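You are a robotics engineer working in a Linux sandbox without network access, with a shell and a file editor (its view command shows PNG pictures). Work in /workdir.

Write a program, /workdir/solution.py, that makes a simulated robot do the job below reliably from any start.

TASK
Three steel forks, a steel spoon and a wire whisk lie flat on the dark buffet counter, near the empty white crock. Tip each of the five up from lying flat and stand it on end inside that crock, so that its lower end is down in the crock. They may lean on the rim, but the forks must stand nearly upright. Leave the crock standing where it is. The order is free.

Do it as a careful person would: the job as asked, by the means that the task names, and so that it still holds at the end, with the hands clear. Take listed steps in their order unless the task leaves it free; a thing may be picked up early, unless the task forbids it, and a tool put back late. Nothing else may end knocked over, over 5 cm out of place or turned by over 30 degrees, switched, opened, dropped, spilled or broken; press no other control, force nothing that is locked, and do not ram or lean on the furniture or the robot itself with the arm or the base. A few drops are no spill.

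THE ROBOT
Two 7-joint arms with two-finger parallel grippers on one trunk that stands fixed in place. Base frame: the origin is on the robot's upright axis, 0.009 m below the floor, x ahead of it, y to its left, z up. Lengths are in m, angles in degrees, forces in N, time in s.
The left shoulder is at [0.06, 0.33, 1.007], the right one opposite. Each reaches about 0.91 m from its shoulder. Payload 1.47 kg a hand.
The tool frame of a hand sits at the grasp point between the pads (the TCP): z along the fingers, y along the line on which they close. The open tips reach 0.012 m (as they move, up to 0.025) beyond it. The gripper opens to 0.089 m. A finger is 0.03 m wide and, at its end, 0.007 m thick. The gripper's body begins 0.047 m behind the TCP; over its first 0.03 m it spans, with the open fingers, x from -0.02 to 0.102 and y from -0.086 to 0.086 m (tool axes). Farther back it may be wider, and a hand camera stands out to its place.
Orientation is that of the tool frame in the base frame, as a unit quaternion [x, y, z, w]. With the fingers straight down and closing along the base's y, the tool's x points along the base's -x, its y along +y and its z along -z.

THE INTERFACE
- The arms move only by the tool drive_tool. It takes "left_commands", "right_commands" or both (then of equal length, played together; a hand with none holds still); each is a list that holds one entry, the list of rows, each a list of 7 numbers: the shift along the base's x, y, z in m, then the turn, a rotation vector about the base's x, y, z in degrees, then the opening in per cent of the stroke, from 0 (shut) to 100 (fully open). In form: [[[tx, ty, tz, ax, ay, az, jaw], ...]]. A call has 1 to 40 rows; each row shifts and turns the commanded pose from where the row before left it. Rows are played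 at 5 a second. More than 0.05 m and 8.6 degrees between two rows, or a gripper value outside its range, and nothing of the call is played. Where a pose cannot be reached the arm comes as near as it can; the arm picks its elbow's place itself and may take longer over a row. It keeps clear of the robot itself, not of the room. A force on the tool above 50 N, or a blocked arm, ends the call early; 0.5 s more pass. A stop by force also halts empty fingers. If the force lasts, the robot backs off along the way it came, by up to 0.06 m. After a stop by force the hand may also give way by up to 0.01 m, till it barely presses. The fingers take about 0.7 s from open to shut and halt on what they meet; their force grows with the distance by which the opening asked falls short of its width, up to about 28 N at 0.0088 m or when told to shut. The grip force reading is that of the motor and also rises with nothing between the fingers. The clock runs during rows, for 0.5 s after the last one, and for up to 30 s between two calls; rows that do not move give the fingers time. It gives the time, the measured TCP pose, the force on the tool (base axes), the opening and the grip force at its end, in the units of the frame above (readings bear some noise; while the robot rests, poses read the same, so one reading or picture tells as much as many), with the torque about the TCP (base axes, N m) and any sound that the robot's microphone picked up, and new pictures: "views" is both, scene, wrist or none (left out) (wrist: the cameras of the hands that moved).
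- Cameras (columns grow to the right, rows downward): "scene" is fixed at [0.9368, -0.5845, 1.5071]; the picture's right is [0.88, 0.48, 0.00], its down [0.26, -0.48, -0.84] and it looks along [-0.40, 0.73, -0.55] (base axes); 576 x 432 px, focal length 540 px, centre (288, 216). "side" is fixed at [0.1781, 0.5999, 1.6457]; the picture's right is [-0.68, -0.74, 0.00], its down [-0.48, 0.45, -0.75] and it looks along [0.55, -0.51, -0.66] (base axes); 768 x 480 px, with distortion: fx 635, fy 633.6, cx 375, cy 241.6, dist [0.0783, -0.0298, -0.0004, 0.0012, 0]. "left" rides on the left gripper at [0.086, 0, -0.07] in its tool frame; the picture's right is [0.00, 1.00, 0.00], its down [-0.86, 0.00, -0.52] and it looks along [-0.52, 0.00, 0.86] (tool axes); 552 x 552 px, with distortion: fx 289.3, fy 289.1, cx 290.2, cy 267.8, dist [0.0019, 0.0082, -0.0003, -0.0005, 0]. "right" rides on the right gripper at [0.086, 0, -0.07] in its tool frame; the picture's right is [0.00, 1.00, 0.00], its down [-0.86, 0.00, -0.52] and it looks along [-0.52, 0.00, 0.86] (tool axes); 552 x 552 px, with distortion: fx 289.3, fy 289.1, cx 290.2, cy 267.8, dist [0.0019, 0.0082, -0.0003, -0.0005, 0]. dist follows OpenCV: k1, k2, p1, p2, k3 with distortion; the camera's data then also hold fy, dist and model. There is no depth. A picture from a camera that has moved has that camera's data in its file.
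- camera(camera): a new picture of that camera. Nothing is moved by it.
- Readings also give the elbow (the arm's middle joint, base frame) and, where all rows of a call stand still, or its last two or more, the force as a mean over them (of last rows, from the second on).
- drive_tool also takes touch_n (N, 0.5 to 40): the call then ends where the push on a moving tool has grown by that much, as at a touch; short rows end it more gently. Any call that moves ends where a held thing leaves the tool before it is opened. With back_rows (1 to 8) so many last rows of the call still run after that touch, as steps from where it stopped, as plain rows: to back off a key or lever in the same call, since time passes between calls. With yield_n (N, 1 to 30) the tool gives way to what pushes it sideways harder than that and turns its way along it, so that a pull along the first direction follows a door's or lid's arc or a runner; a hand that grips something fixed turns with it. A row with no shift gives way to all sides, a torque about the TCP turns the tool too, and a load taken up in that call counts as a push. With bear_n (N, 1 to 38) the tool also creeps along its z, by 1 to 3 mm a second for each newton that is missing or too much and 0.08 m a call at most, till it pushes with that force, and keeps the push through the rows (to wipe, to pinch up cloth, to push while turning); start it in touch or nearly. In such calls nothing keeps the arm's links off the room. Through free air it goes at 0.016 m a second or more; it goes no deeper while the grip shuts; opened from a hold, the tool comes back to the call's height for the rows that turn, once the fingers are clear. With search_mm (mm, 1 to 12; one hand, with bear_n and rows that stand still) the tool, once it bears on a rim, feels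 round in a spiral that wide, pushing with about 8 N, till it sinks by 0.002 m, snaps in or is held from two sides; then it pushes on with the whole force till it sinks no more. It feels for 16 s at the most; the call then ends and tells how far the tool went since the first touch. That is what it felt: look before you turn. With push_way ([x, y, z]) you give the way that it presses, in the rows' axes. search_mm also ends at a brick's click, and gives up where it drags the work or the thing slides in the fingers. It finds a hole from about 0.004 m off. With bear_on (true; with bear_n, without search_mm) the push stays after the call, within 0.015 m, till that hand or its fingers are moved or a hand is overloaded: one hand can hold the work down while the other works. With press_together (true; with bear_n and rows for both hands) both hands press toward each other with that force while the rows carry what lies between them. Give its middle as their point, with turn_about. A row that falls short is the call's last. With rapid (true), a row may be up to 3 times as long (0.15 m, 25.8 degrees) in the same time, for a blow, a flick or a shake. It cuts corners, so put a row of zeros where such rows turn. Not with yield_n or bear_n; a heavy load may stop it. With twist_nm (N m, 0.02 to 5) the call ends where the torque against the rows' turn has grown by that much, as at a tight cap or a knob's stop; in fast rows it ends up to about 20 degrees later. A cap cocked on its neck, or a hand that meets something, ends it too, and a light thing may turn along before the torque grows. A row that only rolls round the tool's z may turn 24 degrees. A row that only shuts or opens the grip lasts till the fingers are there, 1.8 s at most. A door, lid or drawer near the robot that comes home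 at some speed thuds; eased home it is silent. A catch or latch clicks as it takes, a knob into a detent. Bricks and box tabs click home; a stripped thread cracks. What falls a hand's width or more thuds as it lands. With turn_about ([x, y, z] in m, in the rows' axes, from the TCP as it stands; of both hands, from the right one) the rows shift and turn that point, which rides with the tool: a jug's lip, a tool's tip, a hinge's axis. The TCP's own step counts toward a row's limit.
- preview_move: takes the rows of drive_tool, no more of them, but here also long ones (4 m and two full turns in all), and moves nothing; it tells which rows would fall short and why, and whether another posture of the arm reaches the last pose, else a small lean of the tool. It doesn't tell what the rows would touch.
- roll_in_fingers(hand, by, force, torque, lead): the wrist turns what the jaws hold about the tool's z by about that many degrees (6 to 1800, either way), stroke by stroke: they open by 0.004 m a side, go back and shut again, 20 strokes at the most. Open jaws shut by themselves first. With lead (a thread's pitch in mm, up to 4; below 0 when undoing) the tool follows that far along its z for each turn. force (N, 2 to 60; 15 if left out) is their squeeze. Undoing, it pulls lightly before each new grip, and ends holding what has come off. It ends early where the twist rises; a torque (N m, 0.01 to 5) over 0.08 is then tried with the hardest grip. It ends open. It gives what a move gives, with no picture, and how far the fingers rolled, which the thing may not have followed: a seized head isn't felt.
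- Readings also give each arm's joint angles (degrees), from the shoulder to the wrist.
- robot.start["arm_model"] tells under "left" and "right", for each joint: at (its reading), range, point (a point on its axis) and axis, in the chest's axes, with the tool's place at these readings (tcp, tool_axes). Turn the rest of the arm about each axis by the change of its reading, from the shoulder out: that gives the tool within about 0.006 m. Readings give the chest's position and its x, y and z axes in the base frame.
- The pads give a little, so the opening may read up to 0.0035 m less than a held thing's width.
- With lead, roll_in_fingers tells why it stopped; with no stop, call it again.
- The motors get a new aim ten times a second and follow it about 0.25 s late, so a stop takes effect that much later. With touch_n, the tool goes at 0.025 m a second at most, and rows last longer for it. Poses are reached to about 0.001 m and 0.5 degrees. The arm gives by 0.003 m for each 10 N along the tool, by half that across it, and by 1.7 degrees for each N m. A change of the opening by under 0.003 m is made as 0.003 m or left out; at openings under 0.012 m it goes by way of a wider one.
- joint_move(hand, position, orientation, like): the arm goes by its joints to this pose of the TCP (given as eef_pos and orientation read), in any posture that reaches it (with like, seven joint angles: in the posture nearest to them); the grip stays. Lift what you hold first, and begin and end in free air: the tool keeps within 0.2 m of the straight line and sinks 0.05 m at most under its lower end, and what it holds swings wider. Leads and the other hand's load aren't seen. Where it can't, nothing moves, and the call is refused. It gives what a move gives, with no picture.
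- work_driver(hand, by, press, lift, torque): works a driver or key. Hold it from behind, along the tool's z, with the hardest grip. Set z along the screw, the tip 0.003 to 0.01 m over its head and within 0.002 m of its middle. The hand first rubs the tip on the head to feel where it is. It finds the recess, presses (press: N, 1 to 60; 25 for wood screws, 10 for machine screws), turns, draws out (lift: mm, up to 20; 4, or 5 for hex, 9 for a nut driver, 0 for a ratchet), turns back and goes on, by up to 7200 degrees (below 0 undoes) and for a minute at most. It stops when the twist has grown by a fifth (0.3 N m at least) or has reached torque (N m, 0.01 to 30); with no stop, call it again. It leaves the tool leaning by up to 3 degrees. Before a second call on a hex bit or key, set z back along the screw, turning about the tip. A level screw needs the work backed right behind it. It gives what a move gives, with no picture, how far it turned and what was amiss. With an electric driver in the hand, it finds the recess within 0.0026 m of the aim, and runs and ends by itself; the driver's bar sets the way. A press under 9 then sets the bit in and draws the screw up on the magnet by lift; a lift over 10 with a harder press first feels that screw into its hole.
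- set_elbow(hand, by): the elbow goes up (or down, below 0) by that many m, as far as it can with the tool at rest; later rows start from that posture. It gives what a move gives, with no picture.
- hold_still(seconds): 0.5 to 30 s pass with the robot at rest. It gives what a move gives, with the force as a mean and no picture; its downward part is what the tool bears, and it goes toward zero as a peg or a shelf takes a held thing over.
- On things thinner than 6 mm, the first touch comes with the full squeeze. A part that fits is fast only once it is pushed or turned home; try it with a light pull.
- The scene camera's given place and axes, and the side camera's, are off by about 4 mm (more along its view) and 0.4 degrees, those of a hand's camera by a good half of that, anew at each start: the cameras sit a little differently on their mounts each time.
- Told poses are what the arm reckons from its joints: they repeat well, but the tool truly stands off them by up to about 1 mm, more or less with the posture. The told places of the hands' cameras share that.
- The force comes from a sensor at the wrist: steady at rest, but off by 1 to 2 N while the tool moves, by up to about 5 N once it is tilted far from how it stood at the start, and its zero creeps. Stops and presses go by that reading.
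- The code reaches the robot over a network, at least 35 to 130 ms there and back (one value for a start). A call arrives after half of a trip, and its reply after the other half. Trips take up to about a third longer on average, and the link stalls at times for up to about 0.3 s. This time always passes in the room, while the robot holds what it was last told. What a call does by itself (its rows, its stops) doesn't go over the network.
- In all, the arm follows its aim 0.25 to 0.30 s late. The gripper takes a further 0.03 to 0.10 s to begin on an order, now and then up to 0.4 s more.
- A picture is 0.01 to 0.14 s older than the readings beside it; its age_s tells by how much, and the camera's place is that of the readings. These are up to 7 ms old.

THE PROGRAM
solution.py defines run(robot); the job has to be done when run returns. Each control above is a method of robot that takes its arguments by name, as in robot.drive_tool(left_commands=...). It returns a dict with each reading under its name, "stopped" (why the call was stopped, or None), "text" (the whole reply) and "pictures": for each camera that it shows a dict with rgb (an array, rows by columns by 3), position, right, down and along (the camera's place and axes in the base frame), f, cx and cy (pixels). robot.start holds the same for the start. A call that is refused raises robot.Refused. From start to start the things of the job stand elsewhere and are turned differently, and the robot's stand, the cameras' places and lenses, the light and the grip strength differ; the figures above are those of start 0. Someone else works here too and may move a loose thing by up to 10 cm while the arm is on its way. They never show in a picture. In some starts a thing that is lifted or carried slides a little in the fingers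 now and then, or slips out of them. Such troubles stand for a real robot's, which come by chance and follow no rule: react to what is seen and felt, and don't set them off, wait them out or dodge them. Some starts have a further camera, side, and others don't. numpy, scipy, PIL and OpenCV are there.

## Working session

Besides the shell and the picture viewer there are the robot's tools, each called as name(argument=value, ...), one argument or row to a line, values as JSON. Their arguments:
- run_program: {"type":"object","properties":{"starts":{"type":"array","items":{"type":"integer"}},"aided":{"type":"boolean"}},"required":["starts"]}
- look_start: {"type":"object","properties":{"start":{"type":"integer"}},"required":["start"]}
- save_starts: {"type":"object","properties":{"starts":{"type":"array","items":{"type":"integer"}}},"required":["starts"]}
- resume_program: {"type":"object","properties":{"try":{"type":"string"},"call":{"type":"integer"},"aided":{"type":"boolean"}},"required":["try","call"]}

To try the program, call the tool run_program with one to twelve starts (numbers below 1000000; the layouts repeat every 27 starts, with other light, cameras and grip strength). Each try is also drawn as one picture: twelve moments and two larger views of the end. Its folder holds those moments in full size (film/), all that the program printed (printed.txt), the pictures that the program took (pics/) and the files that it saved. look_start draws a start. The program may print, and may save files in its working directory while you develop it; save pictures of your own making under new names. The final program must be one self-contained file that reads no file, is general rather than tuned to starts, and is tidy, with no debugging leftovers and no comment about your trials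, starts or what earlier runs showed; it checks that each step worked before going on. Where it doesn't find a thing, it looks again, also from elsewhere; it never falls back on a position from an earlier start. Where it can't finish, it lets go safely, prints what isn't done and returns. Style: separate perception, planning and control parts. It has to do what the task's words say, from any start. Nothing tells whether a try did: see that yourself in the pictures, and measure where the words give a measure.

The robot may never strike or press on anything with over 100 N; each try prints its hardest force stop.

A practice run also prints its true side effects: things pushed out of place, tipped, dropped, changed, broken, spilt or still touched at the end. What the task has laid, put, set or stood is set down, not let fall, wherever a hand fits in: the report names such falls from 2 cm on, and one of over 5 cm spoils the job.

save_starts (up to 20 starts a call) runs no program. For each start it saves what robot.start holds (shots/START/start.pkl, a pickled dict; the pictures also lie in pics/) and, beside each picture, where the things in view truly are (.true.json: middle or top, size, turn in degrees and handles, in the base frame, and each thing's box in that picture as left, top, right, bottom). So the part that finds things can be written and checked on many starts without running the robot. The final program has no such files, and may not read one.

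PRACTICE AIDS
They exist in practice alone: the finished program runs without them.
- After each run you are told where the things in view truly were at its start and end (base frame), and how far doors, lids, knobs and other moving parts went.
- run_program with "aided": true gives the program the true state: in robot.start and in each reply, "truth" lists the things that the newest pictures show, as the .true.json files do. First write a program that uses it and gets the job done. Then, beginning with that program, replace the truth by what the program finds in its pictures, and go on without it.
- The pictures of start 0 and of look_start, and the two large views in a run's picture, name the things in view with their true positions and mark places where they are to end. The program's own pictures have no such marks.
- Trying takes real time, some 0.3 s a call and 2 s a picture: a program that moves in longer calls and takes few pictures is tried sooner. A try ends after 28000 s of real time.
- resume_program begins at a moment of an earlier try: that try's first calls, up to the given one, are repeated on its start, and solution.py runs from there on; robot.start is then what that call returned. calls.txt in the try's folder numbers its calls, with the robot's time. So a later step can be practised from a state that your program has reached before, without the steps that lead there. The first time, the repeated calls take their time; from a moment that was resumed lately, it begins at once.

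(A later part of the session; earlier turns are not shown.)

```bash
cd /workdir && cat src/a_head.py src/b_see.py src/c_find.py
```

```text
"""Stands three forks, a spoon and a whisk on end in the cutlery crock.

One arm finds the things with its hand camera, takes each by the end nearest to it, tips it up
just over the counter and lowers it into the crock until it feels the bottom. The spoon and the
whisk lean on the far rim. The forks go in last, with their feet close to the near wall, which
keeps them nearly upright. Lengths are in m and angles in degrees, joint angles in radians.
"""
import copy
import itertools
from collections import Counter
from dataclasses import dataclass, field, replace

import cv2
import numpy as np
from scipy import ndimage
from scipy.interpolate import interp1d
from scipy.spatial.distance import cdist
from scipy.spatial.transform import Rotation as Rot, Slerp

# ======================================================================================
# Geometry and the shapes of the things
# ======================================================================================

UP = np.array([0.0, 0.0, 1.0])
CROCK_RADIUS, CROCK_BORE, CROCK_HEIGHT, CROCK_FLOOR = 0.0545, 0.049, 0.135, 0.004


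def unit(v):
    return v / np.linalg.norm(v, axis=-1, keepdims=True)


def level(heading):
    """The level unit vector(s) of that heading."""
    a = np.radians(heading)
    return np.stack([np.cos(a), np.sin(a), np.zeros_like(a)], -1)


def heading_of(v):
    return np.degrees(np.arctan2(v[..., 1], v[..., 0]))


def wrap(angle):
    return (angle + 180) % 360 - 180


def spin(axis, angle):
    return Rot.from_rotvec(np.multiply.outer(angle, axis), degrees=True).as_matrix()


def tool_turn(heading, tilt, roll=0.0):
    """Tool axes with the fingers tilted up from straight down; at roll 0 the camera is on top."""
    return spin(UP, heading) @ spin([0, 1, 0], -tilt) @ np.diag([1.0, -1, -1]) @ spin(UP, roll)


@dataclass
class Pose:
    place: np.ndarray
    turn: np.ndarray

    def __call__(self, points):
        return np.asarray(points) @ self.turn.T + self.place

    def __matmul__(self, other):
        return Pose(self(other.place), self.turn @ other.turn)

    def inverse(self):
        return Pose(-self.place @ self.turn, self.turn.T)

    def moved(self, shift):
        return Pose(self.place + shift, self.turn)

    def twist_to(self, other):
        return Rot.from_matrix(other.turn @ self.turn.T).as_rotvec(degrees=True)


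@dataclass(frozen=True)
class Shape:
    """A utensil as it lies: x runs from the handle's end to the head, z is up from the counter.

    Shapes of one name are equal, whichever face they lie on.
    """
    name: str
    x: list = field(compare=False)
    half_widths: list = field(compare=False)
    heights: list = field(compare=False)
    turned_over: bool = field(compare=False, default=False)

    @property
    def foot(self):
        """The station of the end that goes down into the crock."""
        return self.x[0 if self is WHISK else -1]

    def half_width(self, x):
        return np.interp(x, self.x, self.half_widths)

    def slope(self, x):
        return (self.half_width(x + 0.001) - self.half_width(x - 0.001)) / 0.002

    def spine(self, x):
        return np.stack([x, np.zeros_like(x), np.interp(x, self.x, self.heights)], -1)

    def stations(self, count):
        return np.linspace(self.x[0] + 0.002, self.x[-1] - 0.002, count)

    def other_face(self):
        """A fork or spoon turned over: its handle lies flat and its head stands up."""
        handle = np.polyval(np.polyfit(self.x[1:3], self.heights[1:3], 1), self.x)
        return replace(self, heights=0.0015 + (handle - self.heights).clip(0), turned_over=True)


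FORK = Shape("fork", [-0.085, -0.076, 0.0155, 0.036, 0.052, 0.085],
             [0.0045, 0.0078, 0.004, 0.010, 0.0117, 0.0112],
             [0.002, 0.002, 0.0125, 0.0055, 0.0025, 0.003])
SPOON = Shape("spoon", [-0.083, -0.073, 0.018, 0.040, 0.047, 0.061, 0.073, 0.081, 0.083],
              [0.0045, 0.008, 0.004, 0.006, 0.0125, 0.0175, 0.0165, 0.0105, 0.007],
              [0.002, 0.003, 0.013, 0.0055, 0.007, 0.007, 0.007, 0.008, 0.008])
WHISK = Shape("whisk", [-0.144, -0.133, -0.019, -0.015, 0.020, 0.060, 0.085, 0.105, 0.125, 0.138, 0.144],
              [0.005, 0.010, 0.010, 0.005, 0.011, 0.022, 0.0265, 0.027, 0.021, 0.012, 0.002],
              [0.009, 0.010, 0.018, 0.018, 0.020, 0.023, 0.025, 0.026, 0.028, 0.029, 0.029])
HANDLE_END = Shape("handle's end", [-0.018, -0.009, 0.018], [0.0045, 0.0078, 0.0067], [0.0, 0.0, 0.003])
FLATWARE = [FORK, SPOON, FORK.other_face(), SPOON.other_face()]
WANTED = [SPOON, WHISK, FORK, FORK, FORK]  # in the order in which they go into the crock


@dataclass(eq=False)
class Utensil:
    shape: Shape
    pose: Pose
    score: float = 0.0

    def at(self, x):
        return self.pose(self.shape.spine(x))

    def spine(self, count=15):
        return self.at(self.shape.stations(count))

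    def overlap(self, other):
        """The share of its length that runs within the other utensil."""
        gaps = np.linalg.norm(self.spine()[:, None] - other.spine(40), axis=2)
        return (gaps < other.shape.half_width(other.shape.stations(40)) + 0.005).any(1).mean()

# ======================================================================================
# Perception
# ======================================================================================

class View:
    """One picture with its camera. Steel and white glaze are bright in its darkest colour."""

    def __init__(self, picture, tool=None, opening=None):
        self.origin = np.array(picture["position"], float)
        self.axes = np.array([picture[k] for k in ("right", "down", "along")], float)
        self.focal = np.array([picture["f"], picture.get("fy", picture["f"])])
        self.centre = np.array([picture["cx"], picture["cy"]]) - 0.5
        self.dist = picture.get("dist", np.zeros(5))
        rgb = picture["rgb"].astype(np.float32)
        darkest = rgb.min(2)
        white = rgb[darkest >= np.percentile(darkest, 95)].mean(0)
        self.shine, self.grey = (rgb / white).min(2), (rgb / white).mean(2)
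        self.clear = np.ones(darkest.shape, np.uint8)
        if tool is not None:
            self.hide_gripper(tool, opening)
        self.blurred, self.streaks = {}, {}

    def project(self, points):
        local = (points - self.origin) @ self.axes.T
        x, y = np.clip(np.moveaxis(local[..., :2] / np.maximum(local[..., 2:], 1e-4), -1, 0), -1.3, 1.3)
        k1, k2, p1, p2, k3 = self.dist
        r = x * x + y * y
        gain = 1 + r * (k1 + r * (k2 + r * k3))
        bent = [x * gain + 2 * p1 * x * y + p2 * (r + 2 * x * x),
                y * gain + 2 * p2 * x * y + p1 * (r + 2 * y * y)]
        return np.stack(bent, -1) * self.focal + self.centre

    def hide(self, points):
        """Leaves the outline round these points out of all later readings."""
        cv2.fillConvexPoly(self.clear, cv2.convexHull(self.project(points).round().astype(np.int32)), 0)
        self.blurred, self.streaks = {}, {}

    def hide_gripper(self, tool, opening):
        pad, tip = opening / 2, 0.026 - 1.6 * opening ** 2
        finger = [(pad, tip), (pad + 0.009, tip), (pad + 0.014, tip - 0.02), (pad + 0.014, -0.03), (pad, -0.03)]
        knuckle = [(pad, tip - 0.045), (pad + 0.017, tip - 0.045), (0.055 + pad / 2, -0.056), (pad, -0.06)]
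        for side, part in itertools.product((-1, 1), (finger, knuckle)):
            self.hide(tool([(x, side * y, z) for x in (-0.016, 0.016) for y, z in part]))
        self.clear[int(self.project(tool([0.022, 0, -0.039]))[1]):] = 0

    def change_since(self, earlier, place):
        """This view with only what is new round that place shining."""
        corners = place + 0.05 * np.array([[-1, -1], [-1, 1], [1, 1], [1, -1]]) @ self.axes[:2]
        warp = cv2.getPerspectiveTransform(np.float32(earlier.project(corners)), np.float32(self.project(corners)))
        before = cv2.warpPerspective(earlier.shine, warp, self.shine.shape[::-1])
        change = copy.copy(self)
        change.shine = 3 * np.abs(self.shine - self.shine.clip(cv2.erode(before, None), cv2.dilate(before, None)))
        change.blurred = {}
        return change

    def read(self, image, pixels):
        """The image's values at these pixels; NaN outside it."""
        flat = pixels.reshape(-1, 2)
        grid = np.pad(flat, ((0, -len(flat) % 1024), (0, 0))).astype(np.float32).reshape(-1, 1024, 2)
        values = cv2.remap(image, grid, None, cv2.INTER_LINEAR, borderValue=np.nan)
        return values.ravel()[:len(flat)].reshape(pixels.shape[:-1])

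    def brightness(self, points, blur=0.7):
        """The shine at these places in the room; NaN where they are not seen."""
        if blur not in self.blurred:
            self.blurred[blur] = np.where(self.clear, cv2.GaussianBlur(self.shine, (0, 0), blur), np.nan)
        return self.read(self.blurred[blur], self.project(points))

    def grain(self, points, along, across, blur):
        """From 1 where the picture's streaks run along at these places, to -1 where they run across."""
        if blur not in self.streaks:
            rows, columns = np.gradient(np.log(cv2.GaussianBlur(self.grey, (0, 0), 0.7) + 0.05))
            self.streaks[blur] = [np.where(self.clear, cv2.GaussianBlur(product, (0, 0), blur), np.nan)
                                  for product in (columns * columns, columns * rows, rows * rows)]
        pixels = self.project(points)
        xx, xy, yy = (self.read(image, pixels) for image in self.streaks[blur])
        changes = []
        for way in (along, across):
            x, y = np.moveaxis(self.project(points + 0.001 * way) - pixels, -1, 0)
            changes.append((xx + 2e-4) * x * x + 2 * xy * x * y + (yy + 2e-4) * y * y + 1e-12)
        return (changes[1] - changes[0]) / (changes[1] + changes[0])


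def climb(score, guess, spread, rounds=10, count=160):
    """Cross-entropy search for the parameters of highest score; gives them and their score."""
    random = np.random.default_rng(0)
    best = mean = np.array(guess, float)
    cover = np.diag(np.square(spread))
    for _ in range(rounds):
        trials = np.vstack([best, random.multivariate_normal(mean, cover, count)])
        scores = score(trials)
        elite = trials[np.argsort(-scores)[:count // 8]]
        best, mean, cover = elite[0], elite.mean(0), 0.25 * cover + 0.75 * np.cov(elite.T)
    return best, scores.max()


def crock_contrast(view, bases, gap, count):
    """For each place of the crock's base: how well its white outline shows in the view."""
    away = heading_of(bases - view.origin)[:, None]
    spread = np.linalg.norm((bases - view.origin)[:, :2], axis=1)[:, None]
    flank = 90 + np.degrees(np.arcsin(np.minimum(1, CROCK_RADIUS / spread)))
    rim, foot, sides = np.linspace(-1, 1, 2 * count), np.linspace(1.3, 2.2, count), np.repeat([1, -1], count)
    height = np.concatenate([np.ones(2 * count), np.full(count, 0.02), np.tile(np.linspace(0.2, 0.9, count), 2)])
    outward = level(away + flank * np.concatenate([rim, foot, sides]))
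    points = bases[:, None] + CROCK_RADIUS * outward + CROCK_HEIGHT * height[:, None] * UP
    arcs = slice(0, 3 * count)
    outward[:, arcs] = unit(np.cross(points[:, arcs] - view.origin, np.cross(UP, outward[:, arcs])))
    step = view.brightness(points - gap * outward) - view.brightness(points + gap * outward)
    return np.nan_to_num(np.tanh(step / 0.4)).mean(1)


def find_crock(views):
    """Searches the space before the robot; gives the middle of the crock's base, or None."""
    bases = np.mgrid[0.4:1.1:0.01, -0.9:0.9:0.01, 0.76:0.95:0.015].reshape(3, -1).T
    ring = np.vstack([0.03 * level(np.arange(0, 360, 60)) + z * UP for z in (0.03, 0.07, 0.11)])
    bases = bases[sum(v.brightness(bases + 0.07 * UP, 2.0) > 0.4 for v in views) >= 2]
    if not len(bases):
        return None

    def shown(bases, gap):
        return np.array([crock_contrast(v, bases, gap, 5) * (v.brightness(bases[:, None] + ring) > 0.35).mean(1)
                         for v in views])

    guess = bases[np.argmax(shown(bases, 0.012).sum(0))]
    base, _ = climb(lambda b: shown(b, 0.008).sum(0), guess, [0.008] * 3)
    return base if shown(base[None], 0.008).max() > 0.5 else None


def fit_crock(views, base, rise=1e-6):
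    """Refines the crock's place, its height within about that rise; gives it and how well it shows."""
    for gap, spread in ((0.005, [0.01, 0.01, rise]), (0.0015, [0.003, 0.003, rise / 2])):
        base, score = climb(lambda b: sum(crock_contrast(v, b, gap, 15) for v in views), base, spread)
    return base, score / len(views)


def crock_shift(view, base):
    """How far the crock has been moved from where this camera saw it before."""
    near = base + np.mgrid[-0.12:0.12:0.006, -0.12:0.12:0.006, 0:1].reshape(3, -1).T
    place, score = fit_crock([view], near[crock_contrast(view, near, 0.005, 5).argmax()])
    clearer = score > max(0.33, crock_contrast(view, base[None], 0.0015, 15)[0] + 0.1)
    return place - base if clearer and np.linalg.norm(place - base) > 0.003 else np.zeros(3)

CELL = 0.0025


def mean_seen(values, axis=0):
    return np.nansum(values, axis) / np.maximum(np.isfinite(values).sum(axis), 1)


def outline(shape, count):
    """Points on the edge of a fork or spoon, and the outward directions there."""
    x = shape.stations(count)
    points, outward = [], []
    for side in (-1, 1):
        points.append(shape.spine(x) + np.outer(shape.half_width(x), [0, side, 0]))
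        outward.append(unit(np.outer(-shape.slope(x), [1, 0, 0]) + [0, side, 0]))
        end = side * shape.x[-1]
        points.append(shape.spine(end) + np.outer([-0.85, -0.28, 0.28, 0.85], [0, shape.half_width(end), 0]))
        outward.append(np.tile([side, 0, 0], (4, 1)))
    return np.vstack(points), np.vstack(outward)


def flatware_likeness(shape, views, places, turns, coarse):
    """For each pose: how clearly the outline shows as brighter than the ground."""
    points, outward = outline(shape, 30)
    gap, blur = (0.003, 1.5) if coarse else (0.001, 0.7)
    inner, outer = (places[:, None] + (points + g * outward) @ turns.transpose(0, 2, 1) for g in (-gap, gap))
    steps = np.array([np.log((v.brightness(inner, blur) + 0.1) / (v.brightness(outer, blur) + 0.1)) for v in views])
    seen = np.maximum(np.isfinite(steps).any(0).sum(1), 0.7 * len(points))
    return mean_seen(np.tanh(steps / 0.6)).sum(1) / seen


def whisk_probes():
    """Stations along the whisk, offsets across it, the directions of the grain there, and weights."""
    def patch(x, shares, weight, fan=0, margin=0.0, angle=0.0):
        x, share = (a.ravel() for a in np.meshgrid(x, shares))
        return [x, share * (WHISK.half_width(x) + margin),
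                angle + fan * np.degrees(np.arctan(share * WHISK.slope(x))), np.full(len(x), weight / len(x))]

    handle, wires = np.linspace(-0.127, -0.027, 10), np.linspace(-0.005, 0.14, 20)
    return np.hstack([patch(handle, [-0.9, -0.3, 0.3, 0.9], 0.4),
                      patch(handle, [-1, 1], -0.4, margin=0.008),
                      patch([-0.133, -0.018, 0.141], [-0.5, 0.5], 0.06, angle=90),
                      patch(wires, [-0.95, -0.6, 0.6, 0.95], 1.3, fan=1),
                      patch(wires, [-0.95, -0.6, 0.6, 0.95], -0.8, fan=-1),  # a straight edge does not fan out
                      patch(wires, [-1, 1], -0.5, fan=1, margin=0.008)])


def whisk_likeness(views, places, turns, coarse):
    """For each pose: how well the pictures' grain follows the handle and wires, and only them."""
    x, offset, angle, weight = whisk_probes()
    cos, sin, _ = level(angle).T[..., None]
    spine, axis = places[:, None] + WHISK.spine(x) @ turns.transpose(0, 2, 1), turns[:, None, :, 0]
    grains = []
    for view in views:
        sideways = unit(np.cross(axis, places[:, None] - view.origin))
        grains.append(view.grain(spine + offset[:, None] * sideways, cos * axis + sin * sideways,
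                                 cos * sideways - sin * axis, 3.0 if coarse else 1.5))
    return mean_seen(np.array(grains)) @ weight


def fit_utensil(guess, views, spread, pivot=0.0):
    """Refines a pose by shifts and turns of about that spread, in its own axes at that station."""
    shape, centre = guess.shape, guess.shape.spine(pivot)

    def poses(changes):
        turns = guess.pose.turn @ Rot.from_rotvec(changes[:, 3:], degrees=True).as_matrix()
        return guess.pose(centre + changes[:, :3]) - turns @ centre, turns

    def likeness(steps, coarse):
        if shape is WHISK:
            return whisk_likeness(views, *poses(steps * spread), coarse)
        return flatware_likeness(shape, views, *poses(steps * spread), coarse)

    best = np.zeros(6)
    for coarse, width in ((True, 1.0), (False, 0.3)):
        best, _ = climb(lambda s: likeness(s, coarse) - 0.004 * (s ** 2).sum(1), best, [width] * 6, 7)
    places, turns = poses(best[None] * spread)
    return Utensil(shape, Pose(places[0], turns[0]), likeness(best[None], shape is not WHISK)[0])


def scan(shape, grid, plans, probes, weights):
    """Slides and turns probes over plans of the counter; gives the poses of highest weighted sum."""
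    half = int(np.abs(probes).max() / CELL) + 5
    axes = unit(np.array([grid[1, 0], grid[0, 1]]) - grid[0, 0])
    headings, scores = np.arange(0, 360, 4.0), []
    for heading in headings:
        cells = tuple((axes @ spin(UP, heading) @ probes.T / CELL).round().astype(int) + half)
        scores.append(0)
        for plan, weight in zip(plans, weights(heading)):
            kernel = np.zeros((2 * half + 1,) * 2, np.float32)
            np.add.at(kernel, cells, weight)
            scores[-1] += cv2.filter2D(plan.astype(np.float32), -1, kernel, borderType=cv2.BORDER_CONSTANT)
    top, which = np.max(scores, 0), np.argmax(scores, 0)
    peaks = sorted(zip(*np.nonzero(top == ndimage.maximum_filter(top, 7))), key=lambda cell: -top[cell])
    return distinct(Utensil(shape, Pose(grid[p], spin(UP, headings[which[p]])), top[p]) for p in peaks[:60])


def distinct(utensils):
    """Of utensils that lie in one place, keeps the one that shows best."""
    kept = []
    for utensil in sorted(utensils, key=lambda u: -u.score):
        if all(utensil.overlap(other) < 0.35 for other in kept):
            kept.append(utensil)
    return kept


def plan_grid(middle, heading, near, far, half_width):
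    """Places on the counter in rows across that heading."""
    return middle + np.moveaxis(np.mgrid[near:far:CELL, -half_width:half_width:CELL], 0, -1) @ spin(UP, heading).T[:2]


def plan_grain(views, grid):
    """The grain at these places, along the base's x and along its diagonal."""
    return [mean_seen(np.array([v.grain(grid, level(a), level(a + 90), 2.0) for v in views])) for a in (0.0, 45.0)]


def find_counter(views, crock):
    """The pose of the counter's front edge before the crock, with x into the counter; or None.

    Doors, drawers and the floor show straight lines too, but only the edge has plain stone behind it.
    """
    edges = []
    for heading in heading_of(crock) + np.arange(-36, 37, 0.75):
        grid = plan_grid(crock, heading, -0.4, -0.06, 0.3)[:, ::4]
        grains = [v.grain(grid, level(heading + 90), level(heading), 1.5) for v in views]
        streaks = np.nan_to_num(np.fmin.reduce(grains)).mean(1)
        onset = streaks[:-24] - np.max([streaks[behind:behind - 24] for behind in range(4, 24)], 0)
        edges.append((onset.max(), Pose(grid[onset.argmax()].mean(0), spin(UP, heading))))
    score, edge = max(edges, key=lambda pair: pair[0])
    return edge if score > 0.35 else None


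LYING = np.array([0.008, 0.003, 0.003, 0, 0, 3])


def search_grid(counter):
    return plan_grid(counter([0, 0.1, 0]), heading_of(counter.turn[:, 0]), -0.06, 0.52, 0.5)


def on_counter(seeds, counter, right):
    """Those of the seeds that have their middle on the counter, at most that far right of the crock."""
    return [seed for seed in seeds if (counter.inverse()(seed.pose.place)[:2] > [0.005, -right]).all()]


def find_flatware(views, counter):
    """What looks like a fork or spoon lying on the counter, the clearest first."""
    grid = search_grid(counter)
    dimmest = np.fmin.reduce([v.brightness(grid + 0.006 * UP) for v in views])  # glare is not in all views
    points, outward = outline(FORK, 30)
    seeds = scan(FORK, grid, [np.nan_to_num(np.log((dimmest + 0.1) / 0.3))],
                 np.vstack([points - 0.003 * outward, points + 0.005 * outward]),
                 lambda heading: [np.repeat([1, -1], len(points)) / len(points)])
    seeds = [seed for seed in on_counter(seeds, counter, 0.32)[:7] if seed.score > 0.3]
    fits = [fit_utensil(Utensil(shape, seed.pose @ Pose(np.zeros(3), spin(UP, way))), views, LYING * 1.5)
            for seed in seeds for shape in FLATWARE for way in (0, 180)]
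    return distinct(replace(fit, score=fit.score - 0.05 * fit.shape.turned_over) for fit in fits)


def find_whisk(views, counter):
    """What looks like the whisk lying on the counter, the clearest first."""
    grid = search_grid(counter)
    x, offset, angle, weight = whisk_probes()
    seeds = scan(WHISK, grid, plan_grain(views, grid + 0.02 * UP), np.column_stack([x, offset, 0 * x]),
                 lambda heading: level(2 * (heading + angle)).T * weight)
    return distinct(fit_utensil(seed, views, LYING * 1.5) for seed in on_counter(seeds, counter, 0.18)[:4])


def find_utensils(views, scene, missing):
    """Those of the missing utensils that lie on the counter; one that is known may show less clearly."""
    counter, ring = scene.counter, scene.crock + CROCK_RADIUS * level(np.arange(0, 360, 15))
    for view in views:
        view.hide(np.vstack([ring + 0.03 * UP, ring + CROCK_HEIGHT * UP]))
    found = [fit_utensil(utensil, views, LYING) for utensil in scene.lying]
    for utensil in found:
        utensil.score += 0.12 * (utensil.score < 0.6)
    found += find_flatware(views, counter) + (find_whisk(views, counter) if WHISK in missing else [])
    whisks = distinct(u for u in found if u.shape is WHISK and u.score > 0.54)[:missing.count(WHISK)]
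    flatware = distinct(u for u in found if u.shape is not WHISK and u.score > 0.6
                        and all(u.overlap(whisk) < 0.35 for whisk in whisks))
    for utensil in found:
        utensil.pose.place[2] = counter.place[2]
    return whisks + flatware[:len(missing) - missing.count(WHISK)]


def fit_hanging_whisk(whisk, views, station):
    """The whisk as it hangs from the fingers at that station, where it may have swung."""
    pivot = WHISK.spine(station)
    guesses = [Utensil(WHISK, whisk.pose @ Pose(pivot - turn @ pivot, turn)) for turn in spin([0, 1, 0], [0, -10, -20, 8])]
    return max((fit_utensil(guess, views, np.array([0.004, 0.002, 0.002, 0, 4, 2]), station) for guess in guesses),
               key=lambda seen: seen.score - np.linalg.norm(whisk.pose.twist_to(seen.pose)) / 300)


def find_standing_whisk(views, crock):
    """The whisk as it leans anywhere on the crock's rim, or None."""
    bearing, lean = np.mgrid[0:360:6.0, 6:36:3.0].reshape(2, -1)
    turns = spin(UP, bearing) @ spin([0, 1, 0], lean - 86)
    reach = CROCK_BORE - WHISK.half_width(0) - CROCK_HEIGHT * np.tan(np.radians(lean))
    places = crock + CROCK_FLOOR * UP + reach[:, None] * level(bearing) - turns @ WHISK.spine(WHISK.x[0])
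    seen = max((fit_utensil(Utensil(WHISK, Pose(places[i], turns[i])), views, np.array([0.002, 0.006, 0.006, 0, 4, 4]))
                for i in np.argsort(-whisk_likeness(views, places, turns, True))[:3]), key=lambda whisk: whisk.score)
    return seen if seen.score > 0.38 else None


def find_standing_flatware(expected, views, earlier):
    """The fork or spoon, if a new handle's end shows over the rim where that pose puts it; else None."""
    end = expected.shape.spine(expected.shape.x[0]) - HANDLE_END.spine(HANDLE_END.x[0])
    guess = Utensil(HANDLE_END, expected.pose @ Pose(end, np.eye(3)))
    changes = [view.change_since(before, guess.pose.place) for view, before in zip(views, earlier)]
    score = fit_utensil(guess, changes, np.array([0.003, 0.006, 0.006, 15, 3, 3])).score
    return replace(expected, score=score) if score > 0.55 else None
```

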